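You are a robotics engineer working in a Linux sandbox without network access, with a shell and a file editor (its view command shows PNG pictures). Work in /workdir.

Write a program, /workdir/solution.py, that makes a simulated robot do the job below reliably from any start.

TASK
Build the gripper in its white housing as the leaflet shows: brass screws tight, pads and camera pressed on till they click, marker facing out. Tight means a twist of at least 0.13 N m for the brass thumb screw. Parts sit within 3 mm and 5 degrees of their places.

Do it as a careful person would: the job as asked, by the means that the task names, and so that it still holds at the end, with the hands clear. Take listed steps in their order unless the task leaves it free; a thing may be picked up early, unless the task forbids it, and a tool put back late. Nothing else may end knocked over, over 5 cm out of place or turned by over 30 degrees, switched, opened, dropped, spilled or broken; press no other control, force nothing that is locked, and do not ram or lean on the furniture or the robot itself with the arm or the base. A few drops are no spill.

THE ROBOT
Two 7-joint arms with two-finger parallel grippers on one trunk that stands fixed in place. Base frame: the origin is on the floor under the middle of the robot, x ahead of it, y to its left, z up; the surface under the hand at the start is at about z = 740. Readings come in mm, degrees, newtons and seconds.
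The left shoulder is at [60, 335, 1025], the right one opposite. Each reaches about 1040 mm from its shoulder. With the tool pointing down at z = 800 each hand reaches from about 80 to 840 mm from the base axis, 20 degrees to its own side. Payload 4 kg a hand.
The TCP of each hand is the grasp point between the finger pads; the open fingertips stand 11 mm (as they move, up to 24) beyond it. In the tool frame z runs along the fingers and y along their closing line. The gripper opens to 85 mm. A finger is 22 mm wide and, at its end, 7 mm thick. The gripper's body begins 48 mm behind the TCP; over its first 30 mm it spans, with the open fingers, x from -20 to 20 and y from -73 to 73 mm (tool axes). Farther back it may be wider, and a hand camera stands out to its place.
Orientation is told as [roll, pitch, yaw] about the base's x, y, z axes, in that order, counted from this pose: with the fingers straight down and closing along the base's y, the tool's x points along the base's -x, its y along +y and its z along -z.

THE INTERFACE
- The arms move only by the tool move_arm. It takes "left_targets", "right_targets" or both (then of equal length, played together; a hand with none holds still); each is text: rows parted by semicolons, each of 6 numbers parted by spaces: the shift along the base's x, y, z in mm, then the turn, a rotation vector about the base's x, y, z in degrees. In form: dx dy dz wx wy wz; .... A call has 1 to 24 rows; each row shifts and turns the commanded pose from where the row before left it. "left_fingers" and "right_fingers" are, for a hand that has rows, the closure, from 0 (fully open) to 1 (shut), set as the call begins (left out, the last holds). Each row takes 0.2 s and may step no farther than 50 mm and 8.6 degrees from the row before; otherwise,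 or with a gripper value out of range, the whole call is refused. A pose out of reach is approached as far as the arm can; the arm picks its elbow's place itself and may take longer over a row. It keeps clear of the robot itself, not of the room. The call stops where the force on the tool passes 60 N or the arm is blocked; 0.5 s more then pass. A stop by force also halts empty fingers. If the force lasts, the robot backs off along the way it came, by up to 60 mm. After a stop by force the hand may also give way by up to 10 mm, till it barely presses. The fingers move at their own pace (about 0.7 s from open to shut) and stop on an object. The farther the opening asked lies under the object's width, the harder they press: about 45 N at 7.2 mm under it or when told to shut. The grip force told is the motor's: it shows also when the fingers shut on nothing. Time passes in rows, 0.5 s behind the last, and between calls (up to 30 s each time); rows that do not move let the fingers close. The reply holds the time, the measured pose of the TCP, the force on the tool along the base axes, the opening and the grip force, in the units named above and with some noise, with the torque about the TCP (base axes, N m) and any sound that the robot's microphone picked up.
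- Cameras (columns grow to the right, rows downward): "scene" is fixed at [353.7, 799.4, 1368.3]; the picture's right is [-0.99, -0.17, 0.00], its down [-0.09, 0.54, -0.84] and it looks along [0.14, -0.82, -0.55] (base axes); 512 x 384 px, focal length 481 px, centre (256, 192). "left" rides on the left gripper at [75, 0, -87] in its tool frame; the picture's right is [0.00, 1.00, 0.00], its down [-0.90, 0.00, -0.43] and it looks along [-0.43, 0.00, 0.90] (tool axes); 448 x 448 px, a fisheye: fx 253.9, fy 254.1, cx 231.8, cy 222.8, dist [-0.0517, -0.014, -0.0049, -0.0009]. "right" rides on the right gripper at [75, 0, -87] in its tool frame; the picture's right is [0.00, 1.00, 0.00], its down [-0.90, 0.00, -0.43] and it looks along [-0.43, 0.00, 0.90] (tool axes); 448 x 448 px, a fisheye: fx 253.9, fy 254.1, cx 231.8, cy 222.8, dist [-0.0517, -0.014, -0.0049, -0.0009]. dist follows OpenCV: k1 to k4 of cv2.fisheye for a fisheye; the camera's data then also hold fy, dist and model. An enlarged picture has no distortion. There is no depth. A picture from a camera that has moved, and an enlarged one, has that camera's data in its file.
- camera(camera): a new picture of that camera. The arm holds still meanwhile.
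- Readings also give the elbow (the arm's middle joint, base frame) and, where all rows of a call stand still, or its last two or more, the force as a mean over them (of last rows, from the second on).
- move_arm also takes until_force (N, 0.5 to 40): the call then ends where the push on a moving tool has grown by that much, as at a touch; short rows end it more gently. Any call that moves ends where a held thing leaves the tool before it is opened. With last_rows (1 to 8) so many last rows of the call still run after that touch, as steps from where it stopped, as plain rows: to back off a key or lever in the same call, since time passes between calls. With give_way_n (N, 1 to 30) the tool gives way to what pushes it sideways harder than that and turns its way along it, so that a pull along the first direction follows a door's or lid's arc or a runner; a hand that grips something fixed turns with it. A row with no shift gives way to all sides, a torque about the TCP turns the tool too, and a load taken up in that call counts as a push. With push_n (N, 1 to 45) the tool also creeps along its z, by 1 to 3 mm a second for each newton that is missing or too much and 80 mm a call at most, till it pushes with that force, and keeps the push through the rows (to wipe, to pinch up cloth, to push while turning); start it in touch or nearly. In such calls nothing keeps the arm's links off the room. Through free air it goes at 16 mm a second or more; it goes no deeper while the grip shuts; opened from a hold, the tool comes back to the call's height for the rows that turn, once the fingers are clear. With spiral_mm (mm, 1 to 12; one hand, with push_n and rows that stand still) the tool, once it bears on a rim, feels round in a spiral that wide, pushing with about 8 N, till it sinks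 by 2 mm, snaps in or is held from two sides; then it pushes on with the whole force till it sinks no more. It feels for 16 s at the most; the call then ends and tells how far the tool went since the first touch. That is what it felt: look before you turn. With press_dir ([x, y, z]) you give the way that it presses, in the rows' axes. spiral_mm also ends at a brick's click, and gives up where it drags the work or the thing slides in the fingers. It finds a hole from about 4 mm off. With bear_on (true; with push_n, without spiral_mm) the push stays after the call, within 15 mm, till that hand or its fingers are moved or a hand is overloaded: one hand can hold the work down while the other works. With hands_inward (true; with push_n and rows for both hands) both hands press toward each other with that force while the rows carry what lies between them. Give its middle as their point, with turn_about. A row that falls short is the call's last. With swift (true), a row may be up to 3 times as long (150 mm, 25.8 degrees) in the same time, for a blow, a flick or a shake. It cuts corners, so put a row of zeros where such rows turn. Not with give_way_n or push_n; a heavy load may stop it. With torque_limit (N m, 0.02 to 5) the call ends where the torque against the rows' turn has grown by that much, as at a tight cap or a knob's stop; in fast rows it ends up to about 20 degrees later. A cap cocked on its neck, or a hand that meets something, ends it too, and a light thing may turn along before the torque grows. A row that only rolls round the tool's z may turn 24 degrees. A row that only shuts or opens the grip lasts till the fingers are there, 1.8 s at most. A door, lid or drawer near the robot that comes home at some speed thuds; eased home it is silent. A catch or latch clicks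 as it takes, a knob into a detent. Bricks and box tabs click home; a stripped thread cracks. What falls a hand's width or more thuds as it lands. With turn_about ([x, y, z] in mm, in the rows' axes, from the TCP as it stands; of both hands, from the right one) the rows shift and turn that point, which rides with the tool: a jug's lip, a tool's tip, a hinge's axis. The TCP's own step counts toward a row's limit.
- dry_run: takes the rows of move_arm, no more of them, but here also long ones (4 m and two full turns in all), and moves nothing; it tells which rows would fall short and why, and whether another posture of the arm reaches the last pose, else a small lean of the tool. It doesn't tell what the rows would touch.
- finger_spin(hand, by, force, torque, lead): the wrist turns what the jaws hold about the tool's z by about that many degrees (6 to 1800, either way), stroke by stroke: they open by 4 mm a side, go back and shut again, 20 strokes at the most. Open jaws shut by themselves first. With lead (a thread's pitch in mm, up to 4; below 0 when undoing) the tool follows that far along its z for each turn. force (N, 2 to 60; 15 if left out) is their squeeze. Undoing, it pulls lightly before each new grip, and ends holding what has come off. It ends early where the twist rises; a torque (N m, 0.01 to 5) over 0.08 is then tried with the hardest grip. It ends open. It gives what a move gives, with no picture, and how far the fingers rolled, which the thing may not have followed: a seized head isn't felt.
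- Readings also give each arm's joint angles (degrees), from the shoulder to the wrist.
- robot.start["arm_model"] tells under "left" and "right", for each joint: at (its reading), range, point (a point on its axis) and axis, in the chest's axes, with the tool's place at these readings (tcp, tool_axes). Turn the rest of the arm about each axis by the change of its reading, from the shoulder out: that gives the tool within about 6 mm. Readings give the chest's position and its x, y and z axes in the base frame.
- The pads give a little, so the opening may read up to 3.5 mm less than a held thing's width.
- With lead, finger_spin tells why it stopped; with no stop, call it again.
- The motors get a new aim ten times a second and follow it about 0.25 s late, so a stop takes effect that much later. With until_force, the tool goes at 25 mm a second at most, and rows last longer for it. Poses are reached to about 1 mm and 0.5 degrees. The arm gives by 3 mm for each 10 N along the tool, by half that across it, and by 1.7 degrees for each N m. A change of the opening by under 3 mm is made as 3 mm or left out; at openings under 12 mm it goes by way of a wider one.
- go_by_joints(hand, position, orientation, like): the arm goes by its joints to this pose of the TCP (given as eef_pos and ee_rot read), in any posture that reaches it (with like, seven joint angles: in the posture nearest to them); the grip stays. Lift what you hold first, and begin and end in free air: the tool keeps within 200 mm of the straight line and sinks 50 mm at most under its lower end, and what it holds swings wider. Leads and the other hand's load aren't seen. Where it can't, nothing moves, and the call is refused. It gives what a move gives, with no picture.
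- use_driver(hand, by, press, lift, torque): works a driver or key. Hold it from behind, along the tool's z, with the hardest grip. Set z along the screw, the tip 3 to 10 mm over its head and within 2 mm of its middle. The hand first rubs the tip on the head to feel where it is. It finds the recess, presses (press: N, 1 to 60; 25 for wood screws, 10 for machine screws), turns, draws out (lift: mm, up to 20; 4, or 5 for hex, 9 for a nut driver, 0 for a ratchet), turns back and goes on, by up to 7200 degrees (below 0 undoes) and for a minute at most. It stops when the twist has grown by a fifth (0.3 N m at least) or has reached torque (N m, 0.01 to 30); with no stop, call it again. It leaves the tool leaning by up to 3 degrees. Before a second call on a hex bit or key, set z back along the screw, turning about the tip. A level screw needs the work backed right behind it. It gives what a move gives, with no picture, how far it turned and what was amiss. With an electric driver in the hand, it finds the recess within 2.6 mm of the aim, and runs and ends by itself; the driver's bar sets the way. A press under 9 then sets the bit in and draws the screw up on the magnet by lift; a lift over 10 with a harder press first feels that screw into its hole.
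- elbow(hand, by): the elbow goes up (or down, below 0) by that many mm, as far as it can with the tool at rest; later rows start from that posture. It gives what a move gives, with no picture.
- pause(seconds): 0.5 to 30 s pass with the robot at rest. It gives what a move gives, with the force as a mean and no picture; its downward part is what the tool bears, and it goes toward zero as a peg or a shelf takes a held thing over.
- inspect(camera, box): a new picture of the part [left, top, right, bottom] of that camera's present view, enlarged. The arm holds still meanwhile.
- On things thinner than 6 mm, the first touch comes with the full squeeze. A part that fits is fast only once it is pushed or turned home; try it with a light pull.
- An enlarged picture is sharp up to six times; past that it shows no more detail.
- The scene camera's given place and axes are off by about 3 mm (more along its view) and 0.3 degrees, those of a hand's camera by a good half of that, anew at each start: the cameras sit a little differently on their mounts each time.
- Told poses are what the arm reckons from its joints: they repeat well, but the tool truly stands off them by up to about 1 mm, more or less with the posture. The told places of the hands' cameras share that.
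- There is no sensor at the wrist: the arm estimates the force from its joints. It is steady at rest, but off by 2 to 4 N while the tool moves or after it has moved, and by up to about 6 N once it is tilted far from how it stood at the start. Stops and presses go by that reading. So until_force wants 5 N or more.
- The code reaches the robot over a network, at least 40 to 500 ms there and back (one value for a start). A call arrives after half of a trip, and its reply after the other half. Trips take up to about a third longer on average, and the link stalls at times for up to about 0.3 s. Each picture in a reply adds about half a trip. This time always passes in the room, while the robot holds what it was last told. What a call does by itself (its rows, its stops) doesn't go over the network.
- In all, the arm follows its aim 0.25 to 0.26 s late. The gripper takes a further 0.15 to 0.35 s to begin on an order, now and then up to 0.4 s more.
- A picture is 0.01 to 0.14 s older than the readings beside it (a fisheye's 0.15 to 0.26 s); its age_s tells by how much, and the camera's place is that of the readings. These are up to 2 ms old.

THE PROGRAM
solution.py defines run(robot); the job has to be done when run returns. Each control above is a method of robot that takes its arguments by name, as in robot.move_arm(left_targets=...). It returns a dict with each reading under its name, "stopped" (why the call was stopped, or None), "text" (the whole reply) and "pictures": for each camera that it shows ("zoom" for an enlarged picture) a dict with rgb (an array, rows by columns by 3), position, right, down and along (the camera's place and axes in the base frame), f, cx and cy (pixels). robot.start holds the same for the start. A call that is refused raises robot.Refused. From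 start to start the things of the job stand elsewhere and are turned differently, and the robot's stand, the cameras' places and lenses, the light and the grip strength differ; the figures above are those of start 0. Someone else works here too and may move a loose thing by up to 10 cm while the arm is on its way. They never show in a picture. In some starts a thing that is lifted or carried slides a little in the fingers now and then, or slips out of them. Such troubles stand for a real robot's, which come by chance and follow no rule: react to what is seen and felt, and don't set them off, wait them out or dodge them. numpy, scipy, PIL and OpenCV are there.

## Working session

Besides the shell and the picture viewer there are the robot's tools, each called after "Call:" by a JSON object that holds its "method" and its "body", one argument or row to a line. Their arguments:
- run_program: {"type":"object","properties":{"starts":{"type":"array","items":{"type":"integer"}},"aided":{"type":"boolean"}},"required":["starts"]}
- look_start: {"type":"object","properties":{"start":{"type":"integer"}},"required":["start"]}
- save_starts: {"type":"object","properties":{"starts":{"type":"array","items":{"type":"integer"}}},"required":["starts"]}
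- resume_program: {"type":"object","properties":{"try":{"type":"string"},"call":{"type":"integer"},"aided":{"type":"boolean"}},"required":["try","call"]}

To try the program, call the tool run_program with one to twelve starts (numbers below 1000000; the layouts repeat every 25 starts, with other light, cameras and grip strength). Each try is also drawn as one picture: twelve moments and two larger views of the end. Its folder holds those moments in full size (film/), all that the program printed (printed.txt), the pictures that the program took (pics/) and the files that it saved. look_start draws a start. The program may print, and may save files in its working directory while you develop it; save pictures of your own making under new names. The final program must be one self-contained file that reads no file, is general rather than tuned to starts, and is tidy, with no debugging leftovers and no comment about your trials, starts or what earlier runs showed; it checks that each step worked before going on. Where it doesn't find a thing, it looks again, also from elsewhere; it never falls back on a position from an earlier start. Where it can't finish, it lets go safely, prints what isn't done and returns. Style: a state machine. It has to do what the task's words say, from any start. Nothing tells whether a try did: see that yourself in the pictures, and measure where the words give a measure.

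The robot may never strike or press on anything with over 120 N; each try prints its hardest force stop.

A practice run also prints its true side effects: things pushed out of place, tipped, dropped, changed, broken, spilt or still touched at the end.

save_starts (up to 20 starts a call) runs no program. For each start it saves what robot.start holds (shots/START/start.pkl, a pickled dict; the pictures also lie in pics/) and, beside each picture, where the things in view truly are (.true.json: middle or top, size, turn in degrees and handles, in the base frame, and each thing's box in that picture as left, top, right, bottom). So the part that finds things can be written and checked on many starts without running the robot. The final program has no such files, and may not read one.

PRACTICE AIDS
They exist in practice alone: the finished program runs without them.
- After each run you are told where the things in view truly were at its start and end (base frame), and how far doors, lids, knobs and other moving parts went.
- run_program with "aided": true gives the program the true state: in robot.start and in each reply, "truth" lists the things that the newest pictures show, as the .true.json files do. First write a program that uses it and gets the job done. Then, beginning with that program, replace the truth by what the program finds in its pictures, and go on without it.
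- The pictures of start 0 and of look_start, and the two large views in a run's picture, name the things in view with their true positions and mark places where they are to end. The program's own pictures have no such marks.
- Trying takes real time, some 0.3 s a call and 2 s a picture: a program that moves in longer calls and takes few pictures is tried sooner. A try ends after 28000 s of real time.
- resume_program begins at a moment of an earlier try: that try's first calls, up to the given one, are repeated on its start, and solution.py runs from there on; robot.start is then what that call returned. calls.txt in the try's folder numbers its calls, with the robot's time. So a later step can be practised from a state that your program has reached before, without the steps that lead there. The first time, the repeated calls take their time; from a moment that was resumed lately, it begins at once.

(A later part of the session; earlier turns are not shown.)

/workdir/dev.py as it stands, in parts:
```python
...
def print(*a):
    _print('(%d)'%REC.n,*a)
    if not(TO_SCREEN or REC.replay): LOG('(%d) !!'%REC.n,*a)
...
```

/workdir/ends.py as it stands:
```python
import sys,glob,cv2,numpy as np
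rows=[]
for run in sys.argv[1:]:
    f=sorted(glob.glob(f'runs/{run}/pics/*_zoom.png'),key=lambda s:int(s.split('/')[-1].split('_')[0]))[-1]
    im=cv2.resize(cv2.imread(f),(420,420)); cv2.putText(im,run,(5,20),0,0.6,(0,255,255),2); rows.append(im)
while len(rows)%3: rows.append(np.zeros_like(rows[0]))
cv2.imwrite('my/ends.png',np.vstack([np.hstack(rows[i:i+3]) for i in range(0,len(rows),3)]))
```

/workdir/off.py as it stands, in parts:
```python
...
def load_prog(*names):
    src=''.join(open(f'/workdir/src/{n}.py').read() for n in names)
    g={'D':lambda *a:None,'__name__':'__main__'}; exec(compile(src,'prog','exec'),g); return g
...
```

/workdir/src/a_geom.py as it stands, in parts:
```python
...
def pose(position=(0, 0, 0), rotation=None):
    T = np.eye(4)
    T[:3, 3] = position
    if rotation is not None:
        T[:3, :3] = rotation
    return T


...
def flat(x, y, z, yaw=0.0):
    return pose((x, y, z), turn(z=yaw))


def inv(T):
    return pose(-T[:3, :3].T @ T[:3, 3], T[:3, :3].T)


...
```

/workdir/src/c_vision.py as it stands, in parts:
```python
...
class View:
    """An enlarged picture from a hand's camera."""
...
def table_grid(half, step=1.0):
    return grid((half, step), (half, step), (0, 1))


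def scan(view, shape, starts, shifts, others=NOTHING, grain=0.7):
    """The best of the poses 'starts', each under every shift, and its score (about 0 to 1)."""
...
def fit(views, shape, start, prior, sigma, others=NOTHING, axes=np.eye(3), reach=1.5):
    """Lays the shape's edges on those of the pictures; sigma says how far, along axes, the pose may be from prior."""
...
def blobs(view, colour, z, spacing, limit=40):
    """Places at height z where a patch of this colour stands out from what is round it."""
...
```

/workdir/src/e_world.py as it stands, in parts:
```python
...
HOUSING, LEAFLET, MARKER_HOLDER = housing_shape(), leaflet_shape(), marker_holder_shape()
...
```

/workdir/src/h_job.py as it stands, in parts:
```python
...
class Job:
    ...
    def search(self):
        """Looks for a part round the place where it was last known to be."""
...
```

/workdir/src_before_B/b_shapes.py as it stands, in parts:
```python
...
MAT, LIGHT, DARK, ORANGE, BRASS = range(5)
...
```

View /workdir/my/ends.png

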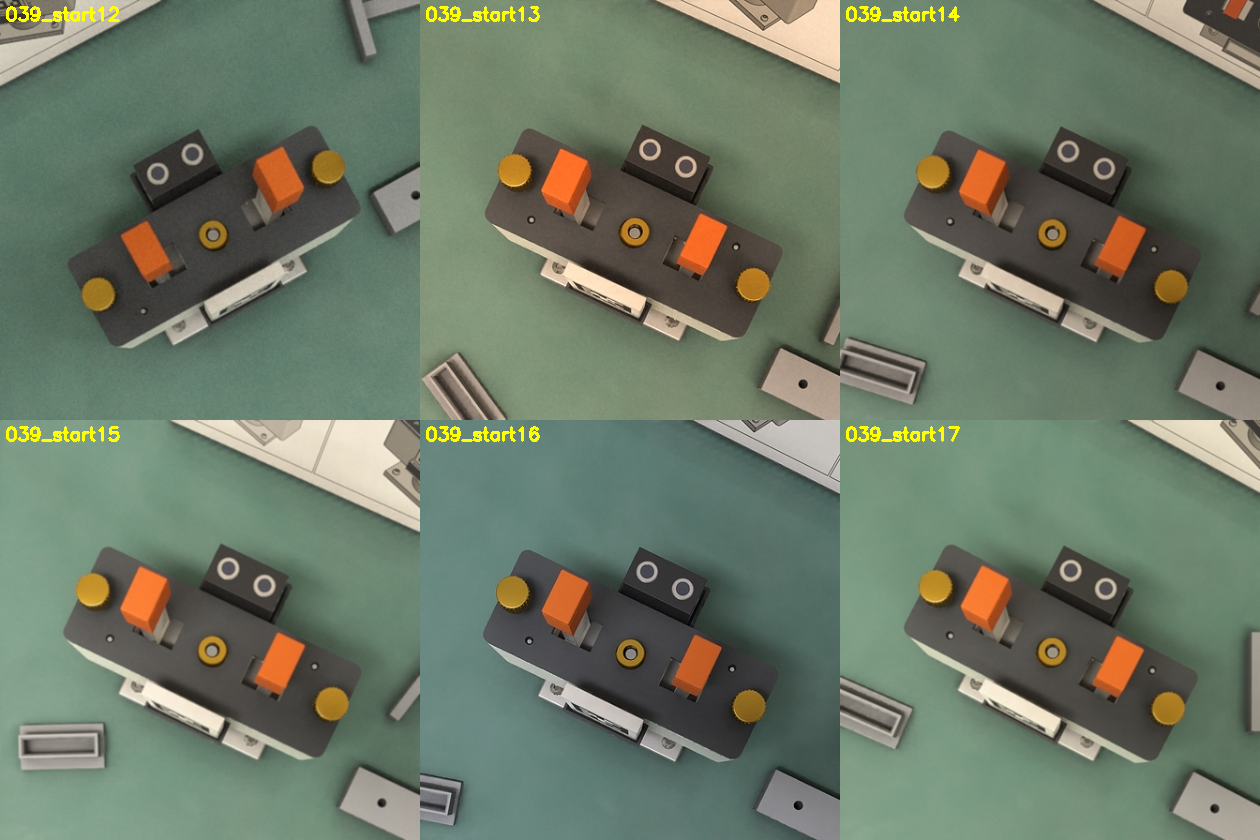

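Call:
{"method": "run_program", "body": {
  "starts": [18,19,20,21,22,23,24]
}}

```text
start 18: the program ran to its end; ended at 1320 s after 658 calls; force stops 0; side effects: none; picture: runs/040_start18/film.png
truly, at the start (base frame, mm): gripper motor middle [504.0, -151.0, 764.0], turned 98.0 degrees; brass pinion middle [597.0, 156.0, 750.0], turned 164.0 degrees; toothed jaw middle [754.0, 34.0, 773.0], turned -105.0 degrees; toothed jaw middle [567.0, 4.0, 773.0], turned 68.0 degrees; gripper cover middle [721.0, -158.0, 754.0], turned -101.0 degrees; marker plate middle [549.0, 145.0, 774.0], turned -91.0 degrees; finger pad middle [555.0, -107.0, 751.0], turned -111.0 degrees; finger pad middle [472.0, -196.0, 751.0], turned 22.0 degrees; brass thumb screw middle [501.0, 159.0, 753.0], turned 23.0 degrees; brass thumb screw middle [906.0, -210.0, 753.0], turned 43.0 degrees; wrist camera middle [648.0, 251.0, 753.0], turned 94.0 degrees; cover screw holder middle [635.0, -150.0, 747.0], turned -90.0 degrees; marker plate holder middle [549.0, 145.0, 747.0], turned -91.0 degrees; white home button middle [555.0, 405.0, 747.0], turned -90.0 degrees; black ring light middle [519.0, -437.0, 747.0], turned -90.0 degrees; cover rest middle [721.0, -158.0, 746.0], turned -101.0 degrees
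truly, at the end (base frame, mm): gripper motor middle [665.0, 30.0, 800.0], turned 90.0 degrees; brass pinion middle [665.0, 29.0, 818.0], turned 150.0 degrees; toothed jaw middle [674.0, 20.0, 841.0], turned -90.0 degrees; toothed jaw middle [657.0, 39.0, 841.0], turned 90.0 degrees; gripper cover middle [665.0, 30.0, 821.0], turned -90.0 degrees; marker plate middle [629.0, 30.0, 814.0], turned -90.0 degrees; finger pad middle [665.0, -7.0, 867.0], turned -90.0 degrees; finger pad middle [666.0, 66.0, 867.0], turned 90.0 degrees; brass thumb screw middle [665.0, 102.0, 826.0], turned -43.0 degrees; brass thumb screw middle [665.0, -42.0, 826.0], turned -19.0 degrees; wrist camera middle [709.0, 30.0, 819.0], turned 90.0 degrees; marker plate holder middle [548.0, 145.0, 747.0], turned -91.0 degrees; blue camera body middle [417.0, -560.0, 761.0], turned -80.0 degrees; black ring light middle [519.0, -437.0, 747.0], turned -90.0 degrees; camera lens middle [415.0, -633.0, 758.0], turned -90.0 degrees; cover screw holder middle [635.0, -150.0, 747.0], turned -90.0 degrees
the screw does not go in
the right hand stopped: stopped in row 3 (right hand): the held thing left the tool; the commanded pose is now the measured one

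start 19: the program ran to its end; ended at 1162 s after 603 calls; force stops 0; side effects: none; picture: runs/040_start19/film.png
truly, at the start (base frame, mm): gripper motor middle [510.0, -30.0, 764.0], turned 169.0 degrees; brass pinion middle [716.0, 104.0, 750.0], turned -121.0 degrees; toothed jaw middle [573.0, 207.0, 773.0], turned -147.0 degrees; toothed jaw middle [490.0, 239.0, 773.0], turned -3.0 degrees; gripper cover middle [687.0, -181.0, 754.0], turned -83.0 degrees; marker plate middle [440.0, 79.0, 774.0], turned -71.0 degrees; finger pad middle [729.0, 3.0, 751.0], turned -12.0 degrees; finger pad middle [816.0, -240.0, 751.0], turned -157.0 degrees; brass thumb screw middle [482.0, 12.0, 753.0], turned -99.0 degrees; brass thumb screw middle [711.0, 58.0, 753.0], turned 96.0 degrees; wrist camera middle [710.0, 190.0, 753.0], turned -156.0 degrees; marker plate holder middle [440.0, 79.0, 747.0], turned -71.0 degrees; white home button middle [505.0, 405.0, 747.0], turned -90.0 degrees; marker tile middle [575.0, 435.0, 747.0], turned -78.0 degrees; black grip button middle [505.0, 465.0, 747.0], turned -90.0 degrees; cover screw holder middle [585.0, -150.0, 747.0], turned -90.0 degrees
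truly, at the end (base frame, mm): gripper motor middle [615.0, 30.0, 800.0], turned 90.0 degrees; brass pinion middle [615.0, 30.0, 818.0], turned -120.0 degrees; toothed jaw middle [624.0, 20.0, 841.0], turned -90.0 degrees; toothed jaw middle [606.0, 39.0, 841.0], turned 90.0 degrees; gripper cover middle [615.0, 31.0, 821.0], turned -90.0 degrees; marker plate middle [579.0, 31.0, 814.0], turned -90.0 degrees; finger pad middle [615.0, -7.0, 867.0], turned -90.0 degrees; finger pad middle [615.0, 66.0, 867.0], turned -90.0 degrees; brass thumb screw middle [615.0, 102.0, 826.0], turned -152.0 degrees; brass thumb screw middle [615.0, -42.0, 826.0], turned -6.0 degrees; wrist camera middle [659.0, 30.0, 819.0], turned -90.0 degrees; marker plate holder middle [440.0, 79.0, 747.0], turned -71.0 degrees; blue camera body middle [367.0, -560.0, 761.0], turned -80.0 degrees; black ring light middle [470.0, -437.0, 747.0], turned -90.0 degrees; camera lens middle [365.0, -633.0, 758.0], turned -90.0 degrees; cover screw holder middle [585.0, -150.0, 747.0], turned -90.0 degrees
the left hand stopped: stopped in row 10 (left hand): the held thing left the tool; the commanded pose is now the measured one

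start 20: the program ran to its end; ended at 1289 s after 578 calls; force stops 0; side effects: none; picture: runs/040_start20/film.png
truly, at the start (base frame, mm): gripper motor middle [696.0, 11.0, 764.0], turned 8.0 degrees; brass pinion middle [629.0, -17.0, 750.0], turned -172.0 degrees; toothed jaw middle [556.0, -148.0, 773.0], turned -48.0 degrees; toothed jaw middle [501.0, 19.0, 773.0], turned -178.0 degrees; gripper cover middle [734.0, -283.0, 754.0], turned -95.0 degrees; marker plate middle [608.0, 51.0, 774.0], turned -57.0 degrees; finger pad middle [625.0, -422.0, 751.0], turned 111.0 degrees; finger pad middle [494.0, -123.0, 751.0], turned 40.0 degrees; brass thumb screw middle [715.0, -32.0, 753.0], turned -67.0 degrees; brass thumb screw middle [588.0, -333.0, 753.0], turned -162.0 degrees; wrist camera middle [736.0, 71.0, 753.0], turned 103.0 degrees; marker plate holder middle [608.0, 51.0, 747.0], turned -57.0 degrees; cover screw holder middle [635.0, -300.0, 747.0], turned -90.0 degrees; white home button middle [555.0, 255.0, 747.0], turned -90.0 degrees; marker tile middle [625.0, 285.0, 747.0], turned -78.0 degrees; cover rest middle [734.0, -283.0, 746.0], turned -95.0 degrees
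truly, at the end (base frame, mm): gripper motor middle [666.0, -120.0, 800.0], turned 90.0 degrees; brass pinion middle [665.0, -120.0, 818.0], turned 86.0 degrees; toothed jaw middle [673.0, -129.0, 841.0], turned -90.0 degrees; toothed jaw middle [657.0, -111.0, 841.0], turned 90.0 degrees; gripper cover middle [665.0, -120.0, 821.0], turned -90.0 degrees; marker plate middle [629.0, -120.0, 814.0], turned -90.0 degrees; finger pad middle [665.0, -156.0, 867.0], turned 89.0 degrees; finger pad middle [665.0, -84.0, 867.0], turned 90.0 degrees; brass thumb screw middle [665.0, -48.0, 826.0], turned -56.0 degrees; brass thumb screw middle [665.0, -192.0, 826.0], turned -130.0 degrees; wrist camera middle [709.0, -120.0, 819.0], turned 90.0 degrees; cover screw holder middle [635.0, -300.0, 747.0], turned -90.0 degrees; cover rest middle [734.0, -283.0, 746.0], turned -95.0 degrees; marker plate holder middle [607.0, 51.0, 747.0], turned -57.0 degrees; green run button middle [555.0, 375.0, 747.0], turned -90.0 degrees; black grip button middle [555.0, 315.0, 747.0], turned -90.0 degrees
the marker plate does not go in

start 21: the program ran to its end; ended at 1115 s after 575 calls; force stops 0; side effects: none; picture: runs/040_start21/film.png
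truly, at the start (base frame, mm): gripper motor middle [570.0, 115.0, 764.0], turned -32.0 degrees; brass pinion middle [452.0, -154.0, 750.0], turned -33.0 degrees; toothed jaw middle [507.0, 179.0, 773.0], turned 159.0 degrees; toothed jaw middle [673.0, 125.0, 773.0], turned 38.0 degrees; gripper cover middle [693.0, -200.0, 754.0], turned -102.0 degrees; marker plate middle [472.0, 102.0, 774.0], turned -120.0 degrees; finger pad middle [511.0, -304.0, 751.0], turned 154.0 degrees; finger pad middle [610.0, -293.0, 751.0], turned 109.0 degrees; brass thumb screw middle [339.0, -224.0, 753.0], turned 135.0 degrees; brass thumb screw middle [470.0, -73.0, 753.0], turned 15.0 degrees; wrist camera middle [729.0, 10.0, 753.0], turned 141.0 degrees; marker plate holder middle [472.0, 102.0, 747.0], turned -120.0 degrees; cover screw holder middle [585.0, -200.0, 747.0], turned -90.0 degrees; black ring light middle [470.0, -487.0, 747.0], turned -90.0 degrees; cover rest middle [693.0, -200.0, 746.0], turned -102.0 degrees; glass window middle [610.0, -480.0, 747.0], turned -90.0 degrees
truly, at the end (base frame, mm): gripper motor middle [616.0, -20.0, 800.0], turned -90.0 degrees; brass pinion middle [616.0, -20.0, 818.0], turned -30.0 degrees; toothed jaw middle [624.0, -29.0, 841.0], turned -90.0 degrees; toothed jaw middle [607.0, -11.0, 841.0], turned 90.0 degrees; gripper cover middle [615.0, -19.0, 821.0], turned -90.0 degrees; marker plate middle [579.0, -20.0, 814.0], turned -90.0 degrees; finger pad middle [616.0, 16.0, 867.0], turned -90.0 degrees; finger pad middle [615.0, -56.0, 867.0], turned 90.0 degrees; brass thumb screw middle [615.0, -92.0, 826.0], turned 111.0 degrees; brass thumb screw middle [615.0, 52.0, 826.0], turned -28.0 degrees; wrist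 camera middle [659.0, -20.0, 819.0], turned 90.0 degrees; cover screw holder middle [585.0, -200.0, 747.0], turned -90.0 degrees; green run button middle [505.0, 475.0, 747.0], turned -90.0 degrees; black grip button middle [505.0, 415.0, 747.0], turned -90.0 degrees; marker plate holder middle [472.0, 102.0, 747.0], turned -120.0 degrees; white home button middle [505.0, 355.0, 747.0], turned -90.0 degrees

start 22: the program ran to its end; ended at 1110 s after 581 calls; force stops 0; side effects: none; picture: runs/040_start22/film.png
truly, at the start (base frame, mm): gripper motor middle [526.0, -206.0, 764.0], turned 118.0 degrees; brass pinion middle [732.0, 242.0, 750.0], turned -30.0 degrees; toothed jaw middle [623.0, 247.0, 773.0], turned -159.0 degrees; toothed jaw middle [593.0, 125.0, 773.0], turned -158.0 degrees; gripper cover middle [714.0, -189.0, 754.0], turned -108.0 degrees; marker plate middle [486.0, -59.0, 774.0], turned -115.0 degrees; finger pad middle [487.0, -157.0, 751.0], turned 179.0 degrees; finger pad middle [708.0, -30.0, 751.0], turned -149.0 degrees; brass thumb screw middle [533.0, 146.0, 753.0], turned 178.0 degrees; brass thumb screw middle [525.0, 40.0, 753.0], turned 135.0 degrees; wrist camera middle [699.0, 121.0, 753.0], turned 169.0 degrees; marker plate holder middle [486.0, -59.0, 747.0], turned -115.0 degrees; white home button middle [505.0, 355.0, 747.0], turned -90.0 degrees; cover screw holder middle [585.0, -200.0, 747.0], turned -90.0 degrees; marker tile middle [575.0, 385.0, 747.0], turned -78.0 degrees; black grip button middle [505.0, 415.0, 747.0], turned -90.0 degrees
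truly, at the end (base frame, mm): gripper motor middle [615.0, -20.0, 800.0], turned -180.0 degrees; brass pinion middle [615.0, -20.0, 818.0], turned -60.0 degrees; toothed jaw middle [624.0, -28.0, 841.0], turned -90.0 degrees; toothed jaw middle [607.0, -11.0, 841.0], turned 90.0 degrees; gripper cover middle [615.0, -20.0, 821.0], turned -90.0 degrees; marker plate middle [579.0, -19.0, 814.0], turned -90.0 degrees; finger pad middle [615.0, 16.0, 867.0], turned -90.0 degrees; finger pad middle [615.0, -55.0, 867.0], turned -90.0 degrees; brass thumb screw middle [615.0, 52.0, 826.0], turned 97.0 degrees; brass thumb screw middle [615.0, -92.0, 826.0], turned 115.0 degrees; wrist camera middle [659.0, -20.0, 819.0], turned -90.0 degrees; marker plate holder middle [486.0, -59.0, 747.0], turned -115.0 degrees; cover screw holder middle [585.0, -200.0, 747.0], turned -90.0 degrees; green run button middle [505.0, 475.0, 747.0], turned -90.0 degrees; black grip button middle [505.0, 415.0, 747.0], turned -90.0 degrees; white home button middle [505.0, 355.0, 747.0], turned -90.0 degrees

start 23: the program ran to its end; ended at 1222 s after 642 calls; force stops 0; side effects: none; picture: runs/040_start23/film.png
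truly, at the start (base frame, mm): gripper motor middle [485.0, -80.0, 764.0], turned -42.0 degrees; brass pinion middle [581.0, 77.0, 750.0], turned -122.0 degrees; toothed jaw middle [394.0, -85.0, 773.0], turned 21.0 degrees; toothed jaw middle [686.0, 131.0, 773.0], turned 131.0 degrees; gripper cover middle [720.0, -276.0, 754.0], turned -76.0 degrees; marker plate middle [643.0, 47.0, 774.0], turned -104.0 degrees; finger pad middle [567.0, -46.0, 751.0], turned 6.0 degrees; finger pad middle [516.0, -132.0, 751.0], turned -91.0 degrees; brass thumb screw middle [786.0, -53.0, 753.0], turned 80.0 degrees; brass thumb screw middle [524.0, -207.0, 753.0], turned -41.0 degrees; wrist camera middle [547.0, 150.0, 753.0], turned -19.0 degrees; white home button middle [555.0, 305.0, 747.0], turned -90.0 degrees; cover screw holder middle [635.0, -250.0, 747.0], turned -90.0 degrees; marker plate holder middle [643.0, 47.0, 747.0], turned -104.0 degrees; black grip button middle [555.0, 365.0, 747.0], turned -90.0 degrees; marker tile middle [625.0, 335.0, 747.0], turned -78.0 degrees
truly, at the end (base frame, mm): gripper motor middle [665.0, -69.0, 800.0], turned 1.0 degrees; brass pinion middle [665.0, -70.0, 818.0], turned -123.0 degrees; toothed jaw middle [674.0, -79.0, 841.0], turned -90.0 degrees; toothed jaw middle [657.0, -60.0, 841.0], turned 90.0 degrees; gripper cover middle [665.0, -70.0, 821.0], turned 90.0 degrees; marker plate middle [629.0, -70.0, 814.0], turned -90.0 degrees; finger pad middle [665.0, -33.0, 867.0], turned -90.0 degrees; finger pad middle [665.0, -106.0, 867.0], turned -90.0 degrees; brass thumb screw middle [665.0, 2.0, 826.0], turned 11.0 degrees; brass thumb screw middle [665.0, -142.0, 826.0], turned -40.0 degrees; wrist camera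 middle [709.0, -70.0, 819.0], turned -90.0 degrees; cover screw holder middle [635.0, -250.0, 747.0], turned -90.0 degrees; marker plate holder middle [643.0, 47.0, 747.0], turned -104.0 degrees; green run button middle [555.0, 425.0, 747.0], turned -90.0 degrees; cover rest middle [720.0, -276.0, 746.0], turned -76.0 degrees; black grip button middle [555.0, 365.0, 747.0], turned -90.0 degrees
the left hand stopped: stopped in row 7 (left hand): the held thing left the tool; the commanded pose is now the measured one
the right hand stopped: stopped in row 4 (right hand): the held thing left the tool; the commanded pose is now the measured one
the marker's print is on its other face

start 24: the program ran to its end; ended at 1203 s after 601 calls; force stops 0; side effects: none; picture: runs/040_start24/film.png
truly, at the start (base frame, mm): gripper motor middle [525.0, 350.0, 764.0], turned 36.0 degrees; brass pinion middle [528.0, 289.0, 750.0], turned -34.0 degrees; toothed jaw middle [456.0, 286.0, 773.0], turned 170.0 degrees; toothed jaw middle [709.0, 416.0, 773.0], turned 114.0 degrees; gripper cover middle [676.0, -51.0, 754.0], turned -78.0 degrees; marker plate middle [466.0, 178.0, 774.0], turned -96.0 degrees; finger pad middle [442.0, -26.0, 751.0], turned -63.0 degrees; finger pad middle [516.0, -17.0, 751.0], turned -51.0 degrees; brass thumb screw middle [521.0, 159.0, 753.0], turned -52.0 degrees; brass thumb screw middle [485.0, 24.0, 753.0], turned -165.0 degrees; wrist camera middle [621.0, 233.0, 753.0], turned -137.0 degrees; cover screw holder middle [585.0, -50.0, 747.0], turned -90.0 degrees; cover rest middle [676.0, -51.0, 746.0], turned -78.0 degrees; white home button middle [505.0, 505.0, 747.0], turned -90.0 degrees; black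 grip button middle [505.0, 565.0, 747.0], turned -90.0 degrees; marker tile middle [575.0, 535.0, 747.0], turned -78.0 degrees
truly, at the end (base frame, mm): gripper motor middle [615.0, 130.0, 800.0], turned -89.0 degrees; brass pinion middle [615.0, 130.0, 818.0], turned -60.0 degrees; toothed jaw middle [624.0, 120.0, 841.0], turned -90.0 degrees; toothed jaw middle [607.0, 139.0, 841.0], turned 90.0 degrees; gripper cover middle [615.0, 130.0, 821.0], turned -90.0 degrees; marker plate middle [579.0, 130.0, 814.0], turned -90.0 degrees; finger pad middle [615.0, 166.0, 867.0], turned -90.0 degrees; finger pad middle [615.0, 93.0, 867.0], turned -90.0 degrees; brass thumb screw middle [615.0, 202.0, 826.0], turned -175.0 degrees; brass thumb screw middle [615.0, 58.0, 826.0], turned 130.0 degrees; wrist camera middle [659.0, 130.0, 819.0], turned 90.0 degrees; marker plate holder middle [466.0, 178.0, 747.0], turned -96.0 degrees; blue camera body middle [367.0, -460.0, 761.0], turned -80.0 degrees; camera lens middle [365.0, -533.0, 758.0], turned -90.0 degrees; red lens filter middle [365.0, -600.0, 746.0], turned -90.0 degrees; black ring light middle [469.0, -337.0, 747.0], turned -90.0 degrees
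there is no proper grip on the camera where it lies
```

```bash
cd /workdir; python3 ends.py 040_start18 040_start19 040_start20 040_start21 040_start22 040_start23 040_start24; md5sum solution.py runs/040_start18/solution.py runs/039_start12/solution.py; cat runs/040_start18/printed.txt; head -c 600 runs/040_start18/calls.txt
```

```text
b672af669ce34171b8d9b1f7d2a9d767  solution.py
b672af669ce34171b8d9b1f7d2a9d767  runs/040_start18/solution.py
b672af669ce34171b8d9b1f7d2a9d767  runs/039_start12/solution.py
the screw does not go in
the right hand stopped: stopped in row 3 (right hand): the held thing left the tool; the commanded pose is now the measured one
1 3.5 s go_by_joints
2 6.8 s go_by_joints
3 10.4 s move_arm
4 11.6 s pause
5 11.8 s inspect
6 16.3 s move_arm
7 17.5 s pause
8 17.7 s inspect
9 21.8 s move_arm
10 23.0 s pause
11 23.2 s inspect
12 25.9 s move_arm
13 27.2 s pause
14 27.4 s inspect
15 31.7 s move_arm
16 33.0 s pause
17 33.1 s inspect
18 37.5 s move_arm
19 38.7 s pause
20 39.0 s inspect
21 41.7 s move_arm
22 42.9 s pause
23 43.1 s inspect
24 46.0 s move_arm
25 48.0 s move_arm
26 49.1 s pause
27 51.3 s move_arm
28 53.7 s move_arm
29 54.8 s move_arm
30 57.0 s move_arm
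31 59.4 s move_arm
32 61.3 s move_arm
33 62.5 s pause
34 66.7 s 
```

View /workdir/my/ends.png

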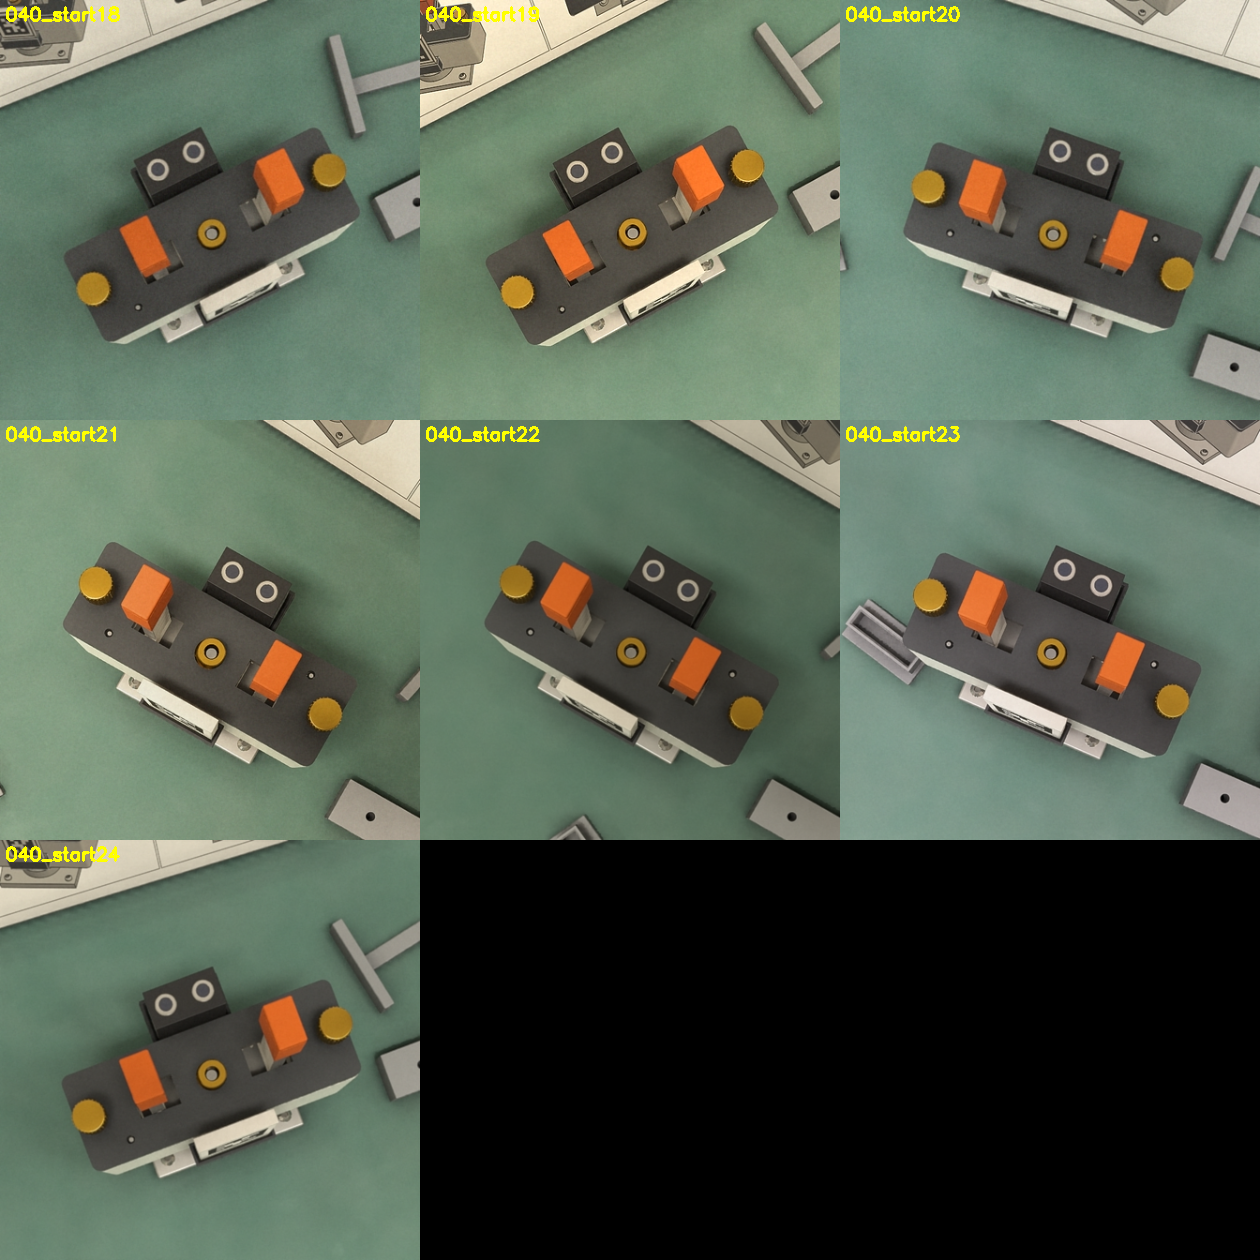

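Call:
{"method": "run_program", "body": {
  "starts": [100,101,103,105,106,108,113,116,118,120,123,124]
}}

```text
start 100: the simulator could not run this start; take another

start 101: the program ran to its end; ended at 51 s after 24 calls; force stops 0; side effects: none; picture: runs/041_start101/film.png
truly, at the start (base frame, mm): gripper motor middle [728.0, 272.0, 764.0], turned -151.0 degrees; brass pinion middle [651.0, 142.0, 750.0], turned 107.0 degrees; toothed jaw middle [399.0, 140.0, 773.0], turned -71.0 degrees; toothed jaw middle [544.0, 212.0, 773.0], turned 101.0 degrees; gripper cover middle [686.0, -131.0, 754.0], turned -104.0 degrees; marker plate middle [473.0, 147.0, 774.0], turned -100.0 degrees; finger pad middle [702.0, 125.0, 751.0], turned -40.0 degrees; finger pad middle [430.0, 38.0, 751.0], turned 18.0 degrees; brass thumb screw middle [535.0, -24.0, 753.0], turned 145.0 degrees; brass thumb screw middle [786.0, -253.0, 753.0], turned -177.0 degrees; wrist camera middle [329.0, 161.0, 753.0], turned 140.0 degrees; cover screw holder middle [585.0, -150.0, 747.0], turned -90.0 degrees; white home button middle [505.0, 405.0, 747.0], turned -90.0 degrees; cover rest middle [686.0, -131.0, 746.0], turned -104.0 degrees; black grip button middle [505.0, 465.0, 747.0], turned -90.0 degrees; marker tile middle [575.0, 435.0, 747.0], turned -78.0 degrees
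truly, at the end (base frame, mm): gripper motor middle [728.0, 272.0, 764.0], turned -151.0 degrees; brass pinion middle [651.0, 142.0, 750.0], turned 107.0 degrees; toothed jaw middle [399.0, 140.0, 773.0], turned -71.0 degrees; toothed jaw middle [544.0, 212.0, 773.0], turned 101.0 degrees; gripper cover middle [686.0, -131.0, 754.0], turned -104.0 degrees; marker plate middle [473.0, 147.0, 774.0], turned -100.0 degrees; finger pad middle [702.0, 125.0, 751.0], turned -40.0 degrees; finger pad middle [430.0, 38.0, 751.0], turned 18.0 degrees; brass thumb screw middle [535.0, -24.0, 753.0], turned 145.0 degrees; brass thumb screw middle [786.0, -253.0, 753.0], turned -177.0 degrees; wrist camera middle [329.0, 161.0, 753.0], turned 140.0 degrees; black grip button middle [505.0, 465.0, 747.0], turned -90.0 degrees; green run button middle [505.0, 525.0, 747.0], turned -90.0 degrees; white home button middle [505.0, 405.0, 747.0], turned -90.0 degrees; red stop mushroom middle [575.0, 515.0, 754.0], turned -90.0 degrees; marker tile middle [575.0, 435.0, 747.0], turned -78.0 degrees
the housing is nowhere in sight
not done: motor, pinion, jaw, jaw, cover, screw, screw, pad, pad, camera, marker plate

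start 103: the simulator could not run this start; take another

start 105: the simulator could not run this start; take another

start 106: the simulator could not run this start; take another

start 108: the simulator could not run this start; take another

start 113: the simulator could not run this start; take another

start 116: the simulator could not run this start; take another

start 118: the simulator could not run this start; take another

start 120: the simulator could not run this start; take another

start 123: the simulator could not run this start; take another

start 124: the simulator could not run this start; take another
```

```bash
cd /workdir; free -m; df -h /workdir /tmp | cat; ls runs | tail -14; ls runs/041_start101/pics; python3 - <<'EOF'
import glob,cv2,numpy as np
f=sorted(glob.glob('/workdir/runs/041_start101/pics/*_zoom.png'))
ims=[cv2.resize(cv2.imread(x),(448,448)) for x in f]
print([cv2.imread(x).shape for x in f])
cv2.imwrite('/workdir/my/m.png',np.vstack([np.hstack(ims[:3]),np.hstack(ims[3:6])]))
EOF
```

```text
               total        used        free      shared  buff/cache   available
Mem:            3984         371        3636          13         201        3613
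Swap:              0           0           0
Filesystem      Size  Used Avail Use% Mounted on
/dev/vda        252G   15G   67G  19% /
/dev/vda        252G   15G   67G  19% /
040_start23
040_start24
041_start100
041_start101
041_start103
041_start105
041_start106
041_start108
041_start113
041_start116
041_start118
041_start120
041_start123
041_start124
000_left.json
000_left.png
000_right.json
000_right.png
000_scene.json
000_scene.png
006_zoom.json
006_zoom.png
010_zoom.json
010_zoom.png
014_zoom.json
014_zoom.png
018_zoom.json
018_zoom.png
022_zoom.json
022_zoom.png
026_zoom.json
026_zoom.png
[(448, 448, 3), (448, 448, 3), (448, 448, 3), (448, 448, 3), (448, 448, 3), (448, 448, 3)]
```

View /workdir/my/m.png

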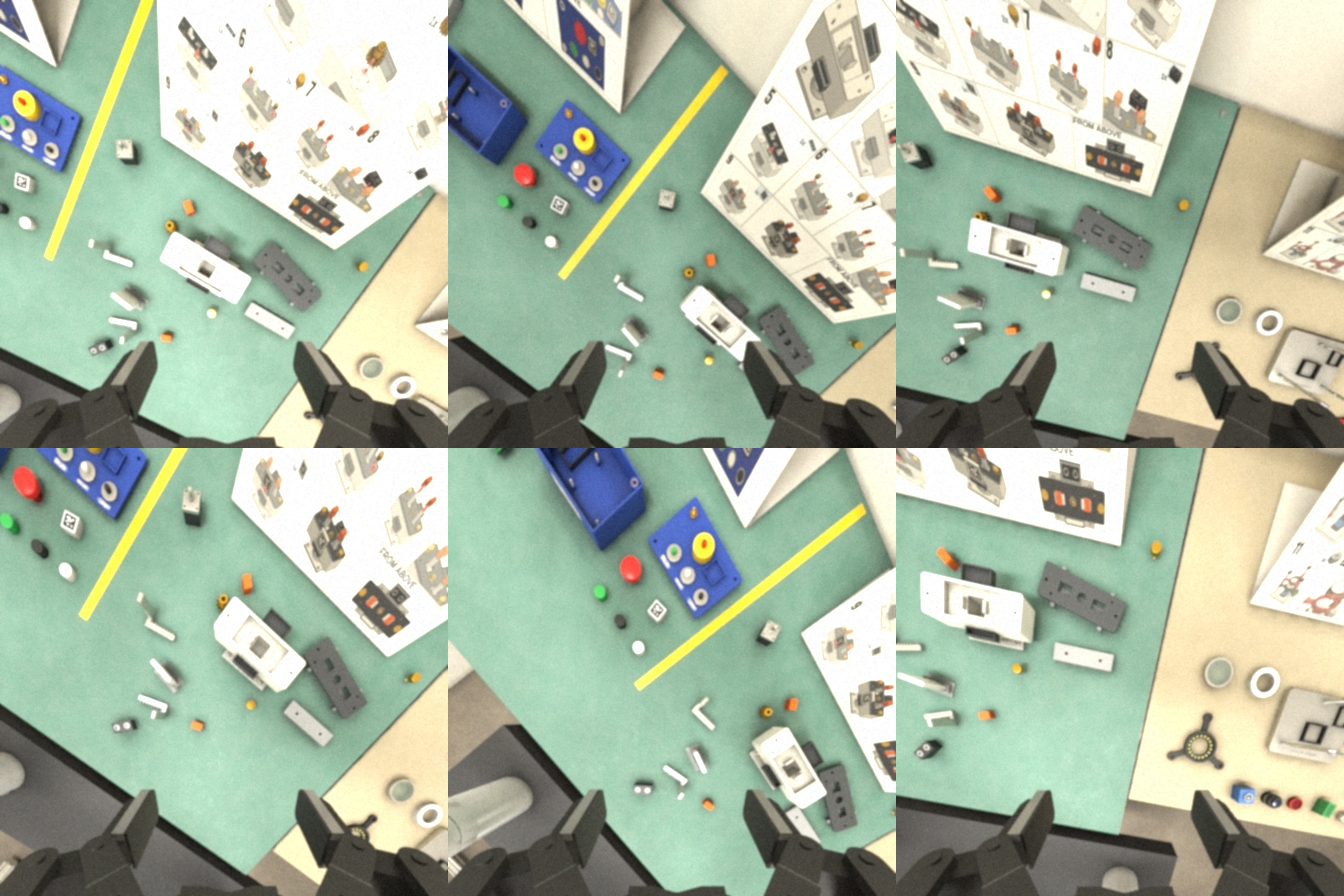

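```bash
cd /workdir; cat runs/041_start101/pics/006_zoom.json | head -c 700; echo; ls runs/041_start100; cat > t20.py <<'EOF'
import off,sys,json,glob,numpy as np,cv2
g=off.load_prog('a_geom','b_shapes','c_vision','d_hand','e_world','f_calib','g_search','t_truth'); globals().update({k:v for k,v in g.items() if k[0]!='_'})
np.set_printoptions(precision=2,suppress=True,linewidth=170)
def load(f,tint=None):
    j=json.load(open(f[:-4]+'.json')); j['rgb']=cv2.imread(f)[...,::-1].copy()
    cam=pose(j['position'],Rotation.from_matrix(np.c_[j['right'],j['down'],j['along']]).as_matrix())
    mount=pose((75,0,-87),Rotation.from_matrix(np.c_[(0,1,0),(-.9,0,-.43),(-.43,0,.9)]).as_matrix())
    return View(j,cam@inv(mount),mount,85,tint)
if __name__=='__main__':
  tint=None
  for f in sorted(glob.glob('runs/041_start101/pics/*_zoom.png')):
    view=load(f,tint); tint=view.mat_tint; height=818.5
    scans = [scan(view, HOUSING, [flat(*blob, yaw) for yaw in range(-20, 21, 4)], table_grid(40, 2.5), grain=2) for blob in blobs(view, LIGHT, height, 40)]
    S=sorted(scans, key=lambda result: -result[0])[:4]
    fits = [fit([view], HOUSING, T, T, (5, 5, 5, 0.5, 0.5, 3), reach=4) for _, T in S]
    print(f[-12:],np.array(tint),[(round(s[0],2),round(x.support,2),x.count,x.pose[:3,3].round()) for s,x in zip(S,fits)][:3])
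EOF
python3 t20.py
```

```text
{"position": [630.4, -0.1, 1198.7], "right": [0.5053, -0.863, -0.0], "down": [-0.8425, -0.4933, 0.2163], "along": [-0.1867, -0.1093, -0.9763], "f": 200.6, "cx": 223.2, "cy": 314.4, "age_s": 0.173}
pics
printed.txt
solution.py
006_zoom.png [-0.22 -0.14] [(0.85, 0.22, 68, array([166., 284., 820.])), (0.84, 0.47, 325, array([617.,  29., 823.])), (0.82, 0.47, 325, array([617.,  29., 823.]))]
010_zoom.png [-0.22 -0.14] [(0.91, 0.64, 292, array([617.,  34., 822.])), (0.9, 0.63, 292, array([617.,  34., 822.])), (0.89, 0.64, 292, array([617.,  34., 822.]))]
014_zoom.png [-0.22 -0.14] [(0.94, 0.78, 318, array([616.,  27., 818.])), (0.93, 0.77, 318, array([616.,  27., 818.])), (0.93, 0.78, 318, array([616.,  27., 818.]))]
018_zoom.png [-0.22 -0.14] [(0.88, 0.57, 325, array([614.,  30., 818.])), (0.87, 0.58, 325, array([614.,  30., 818.])), (0.87, 0.55, 325, array([614.,  30., 818.]))]
022_zoom.png [-0.22 -0.14] [(0.89, 0.51, 318, array([613.,  35., 822.])), (0.89, 0.51, 318, array([613.,  34., 822.])), (0.88, 0.51, 318, array([613.,  35., 822.]))]
026_zoom.png [-0.22 -0.14] [(0.85, 0.46, 317, array([614.,  25., 820.])), (0.84, 0.46, 317, array([614.,  25., 820.])), (0.82, 0.46, 317, array([614.,  25., 820.]))]
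```

Call:
{"method": "save_starts", "body": {
  "starts": [100,101,102,103,104,105,106,107,108,109,110,111,112,113,114,115,116,117,118,119]
}}

```text
shots/100: start.pkl, pics/000_scene.true.json, pics/000_right.true.json, pics/000_left.true.json
shots/101: start.pkl, pics/000_scene.true.json, pics/000_right.true.json, pics/000_left.true.json
shots/102: start.pkl, pics/000_scene.true.json, pics/000_right.true.json, pics/000_left.true.json
shots/103: start.pkl, pics/000_scene.true.json, pics/000_right.true.json, pics/000_left.true.json
shots/104: start.pkl, pics/000_scene.true.json, pics/000_right.true.json, pics/000_left.true.json
shots/105: start.pkl, pics/000_scene.true.json, pics/000_right.true.json, pics/000_left.true.json
shots/106: start.pkl, pics/000_scene.true.json, pics/000_right.true.json, pics/000_left.true.json
shots/107: start.pkl, pics/000_scene.true.json, pics/000_right.true.json, pics/000_left.true.json
shots/108: start.pkl, pics/000_scene.true.json, pics/000_right.true.json, pics/000_left.true.json
shots/109: start.pkl, pics/000_scene.true.json, pics/000_right.true.json, pics/000_left.true.json
shots/110: start.pkl, pics/000_scene.true.json, pics/000_right.true.json, pics/000_left.true.json
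shots/111: start.pkl, pics/000_scene.true.json, pics/000_right.true.json, pics/000_left.true.json
shots/112: start.pkl, pics/000_scene.true.json, pics/000_right.true.json, pics/000_left.true.json
shots/113: start.pkl, pics/000_scene.true.json, pics/000_right.true.json, pics/000_left.true.json
shots/114: start.pkl, pics/000_scene.true.json, pics/000_right.true.json, pics/000_left.true.json
shots/115: start.pkl, pics/000_scene.true.json, pics/000_right.true.json, pics/000_left.true.json
shots/116: start.pkl, pics/000_scene.true.json, pics/000_right.true.json, pics/000_left.true.json
shots/117: start.pkl, pics/000_scene.true.json, pics/000_right.true.json, pics/000_left.true.json
shots/118: start.pkl, pics/000_scene.true.json, pics/000_right.true.json, pics/000_left.true.json
shots/119: start.pkl, pics/000_scene.true.json, pics/000_right.true.json, pics/000_left.true.json
```

```bash
cd /workdir; cat > q1.py <<'EOF'
import glob,cv2,numpy as np,re,sys
def stats(f):
    im=cv2.imread(f)[...,::-1].astype(np.float32); s=cv2.GaussianBlur(im,(0,0),2)
    l=np.log(s+6); red=l[...,0]-l[...,1]; m=(red<-0.12)&(s[...,1]>40)&(l[...,2]-l[...,1]<0.1)
    m[330:]=False; m=cv2.erode(m.astype(np.uint8),np.ones((9,9)))>0
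    if m.sum()<500: return None
    g=im[...,1]; n=1.48*np.median(np.abs(g-cv2.medianBlur(g,5))[m])
    gs=cv2.GaussianBlur(g,(0,0),.5); a=np.hypot(cv2.Sobel(gs,5,1,0),cv2.Sobel(gs,5,0,1))/8
    g2=cv2.GaussianBlur(g,(0,0),1.5); b=np.hypot(cv2.Sobel(g2,5,1,0),cv2.Sobel(g2,5,0,1))/8
    k=b>np.percentile(b,99)
    return np.median(g[m]),np.std((g-s[...,1])[m]),np.median(a[k]/b[k]),(im.min(axis=2)>250).mean()*100
if __name__=='__main__':
  D={}
  for d in glob.glob('shots/*')+glob.glob('runs/*_start*'):
    s=int(re.search(r'(\d+)$',d).group(1))
    if s in D or int(d[5:8]) in (34,37,38) if d.startswith('runs') else s in D: continue
    r=[stats(f) for f in (f'{d}/pics/000_right.png',f'{d}/pics/000_left.png') if glob.glob(f)]
    if len(r)==2 and None not in r: D[s]=r
  print(len(D))
  for s in sorted(D): print(s,' | '.join('%3.0f n%.1f s%.2f c%2.0f'%r for r in D[s]),end='\n' if s%2 else '      ')
EOF
python3 q1.py
```

```text
65
0 134 n2.1 s1.54 c 0 | 132 n1.2 s1.50 c 0      1 151 n2.3 s1.45 c 0 | 148 n2.7 s1.57 c 0
2 157 n2.3 s1.71 c 0 | 150 n1.6 s1.43 c 0      3 139 n1.5 s1.57 c 0 | 126 n1.2 s1.58 c 0
4 166 n1.0 s1.46 c 0 | 150 n1.8 s1.69 c 0      5 157 n1.5 s1.80 c 0 | 125 n1.2 s1.56 c 0
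6 188 n2.2 s1.80 c 0 | 146 n2.2 s1.82 c 0      7 162 n2.0 s1.79 c 0 | 136 n2.6 s1.77 c 0
8 178 n1.8 s1.73 c 0 | 144 n2.0 s1.79 c 0      9 162 n1.0 s1.63 c 0 | 146 n1.9 s1.57 c 0
10 155 n3.3 s1.60 c 0 | 142 n2.3 s1.78 c 0      12 154 n1.1 s1.39 c 0 | 143 n3.1 s1.56 c 0      13 160 n1.7 s1.74 c 0 | 134 n1.8 s1.58 c 0
14 144 n1.2 s1.60 c 0 | 152 n2.5 s1.84 c 0      15 181 n1.2 s1.51 c 0 | 166 n1.5 s1.59 c 0
16 159 n1.2 s1.81 c 0 | 142 n1.5 s1.63 c 0      17 208 n1.1 s1.58 c 1 | 157 n1.4 s1.47 c 0
18 194 n1.6 s1.64 c 2 | 156 n2.4 s1.57 c 0      19 186 n0.9 s1.53 c 0 | 173 n2.9 s1.81 c 0
20 188 n2.1 s1.62 c 1 | 113 n1.0 s1.60 c 0      21 202 n2.5 s1.75 c 1 | 196 n1.5 s1.67 c 3
22 148 n1.1 s1.64 c 0 | 135 n2.5 s1.43 c 0      23 179 n1.4 s1.72 c 0 | 147 n1.5 s1.55 c 0
24 124 n1.2 s1.65 c 0 | 145 n1.6 s1.58 c 0      25 143 n1.1 s1.57 c 0 | 143 n1.8 s1.42 c 0
26 155 n1.6 s1.67 c 0 | 135 n2.0 s1.41 c 0      27 179 n2.1 s1.68 c 0 | 137 n1.9 s1.74 c 0
28 182 n1.9 s1.64 c 6 | 170 n1.5 s1.46 c 1      29 159 n1.8 s1.59 c 0 | 137 n1.4 s1.72 c 0
30 153 n1.4 s1.48 c 0 | 147 n1.4 s1.75 c 0      31 182 n1.0 s1.65 c 0 | 152 n2.0 s1.65 c 0
32 174 n1.7 s1.49 c 0 | 149 n2.0 s1.51 c 0      33 183 n1.5 s1.48 c 0 | 150 n1.6 s1.69 c 0
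34 162 n1.8 s1.77 c 0 | 148 n1.4 s1.51 c 0      35 159 n2.6 s1.75 c 0 | 143 n1.9 s1.63 c 0
52 170 n2.3 s1.61 c 0 | 147 n2.1 s1.67 c 0      54 179 n1.5 s1.48 c 0 | 138 n1.2 s1.55 c 0      57 156 n2.0 s1.55 c 0 | 166 n1.7 s1.62 c 0
59 162 n0.9 s1.44 c 0 | 157 n2.3 s1.57 c 0
60 185 n1.5 s1.46 c 1 | 155 n1.8 s1.62 c 0      61 157 n0.8 s1.64 c 0 | 159 n2.3 s1.78 c 0
82 168 n1.4 s1.67 c 0 | 165 n2.0 s1.68 c 0      100 182 n1.7 s1.52 c 1 | 150 n1.8 s1.80 c 0      101 225 n2.9 s1.46 c 5 | 177 n2.2 s1.81 c 1
102 171 n1.9 s1.64 c 0 | 148 n2.5 s1.67 c 0      103 162 n1.0 s1.60 c 0 | 131 n1.3 s1.57 c 0
104 166 n1.9 s1.75 c 0 | 165 n1.6 s1.59 c 0      105 164 n2.7 s1.60 c 0 | 146 n1.5 s1.73 c 0
106 202 n1.5 s1.73 c 2 | 161 n2.2 s1.59 c 0      107 160 n1.3 s1.63 c 0 | 138 n2.5 s1.61 c 0
108 160 n1.6 s1.42 c 0 | 166 n2.2 s1.60 c 0      109 169 n2.0 s1.71 c 0 | 146 n1.5 s1.59 c 0
110 153 n1.4 s1.59 c 0 | 179 n2.0 s1.52 c 1      111 155 n1.4 s1.58 c 0 | 135 n2.3 s1.55 c 0
112 172 n2.1 s1.76 c 0 | 165 n1.8 s1.40 c 0      113 152 n2.1 s1.79 c 0 | 128 n2.6 s1.66 c 0
114 150 n2.4 s1.40 c 0 | 158 n1.8 s1.59 c 0      115 167 n1.4 s1.69 c 0 | 166 n1.6 s1.40 c 0
116 158 n1.1 s1.68 c 0 | 154 n1.3 s1.60 c 0      117 162 n1.9 s1.63 c 0 | 134 n1.5 s1.70 c 0
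118 190 n1.5 s1.67 c 1 | 151 n2.7 s1.77 c 0      119 170 n1.6 s1.45 c 0 | 154 n1.2 s1.45 c 0
120 152 n2.1 s1.81 c 0 | 147 n1.5 s1.49 c 0      123 154 n1.0 s1.54 c 0 | 158 n2.3 s1.57 c 0
124 150 n0.8 s1.41 c 0 | 128 n2.5 s1.61 c 0      
```

Call:
{"method": "save_starts", "body": {
  "starts": [125,126,127,128,129,130,131,132,133,134,135,136,137,138,139,140,141,142,143,144]
}}

```text
shots/125: start.pkl, pics/000_scene.true.json, pics/000_right.true.json, pics/000_left.true.json
shots/126: start.pkl, pics/000_scene.true.json, pics/000_right.true.json, pics/000_left.true.json
shots/127: start.pkl, pics/000_scene.true.json, pics/000_right.true.json, pics/000_left.true.json
shots/128: start.pkl, pics/000_scene.true.json, pics/000_right.true.json, pics/000_left.true.json
shots/129: start.pkl, pics/000_scene.true.json, pics/000_right.true.json, pics/000_left.true.json
shots/130: start.pkl, pics/000_scene.true.json, pics/000_right.true.json, pics/000_left.true.json
shots/131: start.pkl, pics/000_scene.true.json, pics/000_right.true.json, pics/000_left.true.json
shots/132: start.pkl, pics/000_scene.true.json, pics/000_right.true.json, pics/000_left.true.json
shots/133: start.pkl, pics/000_scene.true.json, pics/000_right.true.json, pics/000_left.true.json
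shots/134: start.pkl, pics/000_scene.true.json, pics/000_right.true.json, pics/000_left.true.json
shots/135: start.pkl, pics/000_scene.true.json, pics/000_right.true.json, pics/000_left.true.json
shots/136: start.pkl, pics/000_scene.true.json, pics/000_right.true.json, pics/000_left.true.json
shots/137: start.pkl, pics/000_scene.true.json, pics/000_right.true.json, pics/000_left.true.json
shots/138: start.pkl, pics/000_scene.true.json, pics/000_right.true.json, pics/000_left.true.json
shots/139: start.pkl, pics/000_scene.true.json, pics/000_right.true.json, pics/000_left.true.json
shots/140: start.pkl, pics/000_scene.true.json, pics/000_right.true.json, pics/000_left.true.json
shots/141: start.pkl, pics/000_scene.true.json, pics/000_right.true.json, pics/000_left.true.json
shots/142: start.pkl, pics/000_scene.true.json, pics/000_right.true.json, pics/000_left.true.json
shots/143: start.pkl, pics/000_scene.true.json, pics/000_right.true.json, pics/000_left.true.json
shots/144: start.pkl, pics/000_scene.true.json, pics/000_right.true.json, pics/000_left.true.json
```

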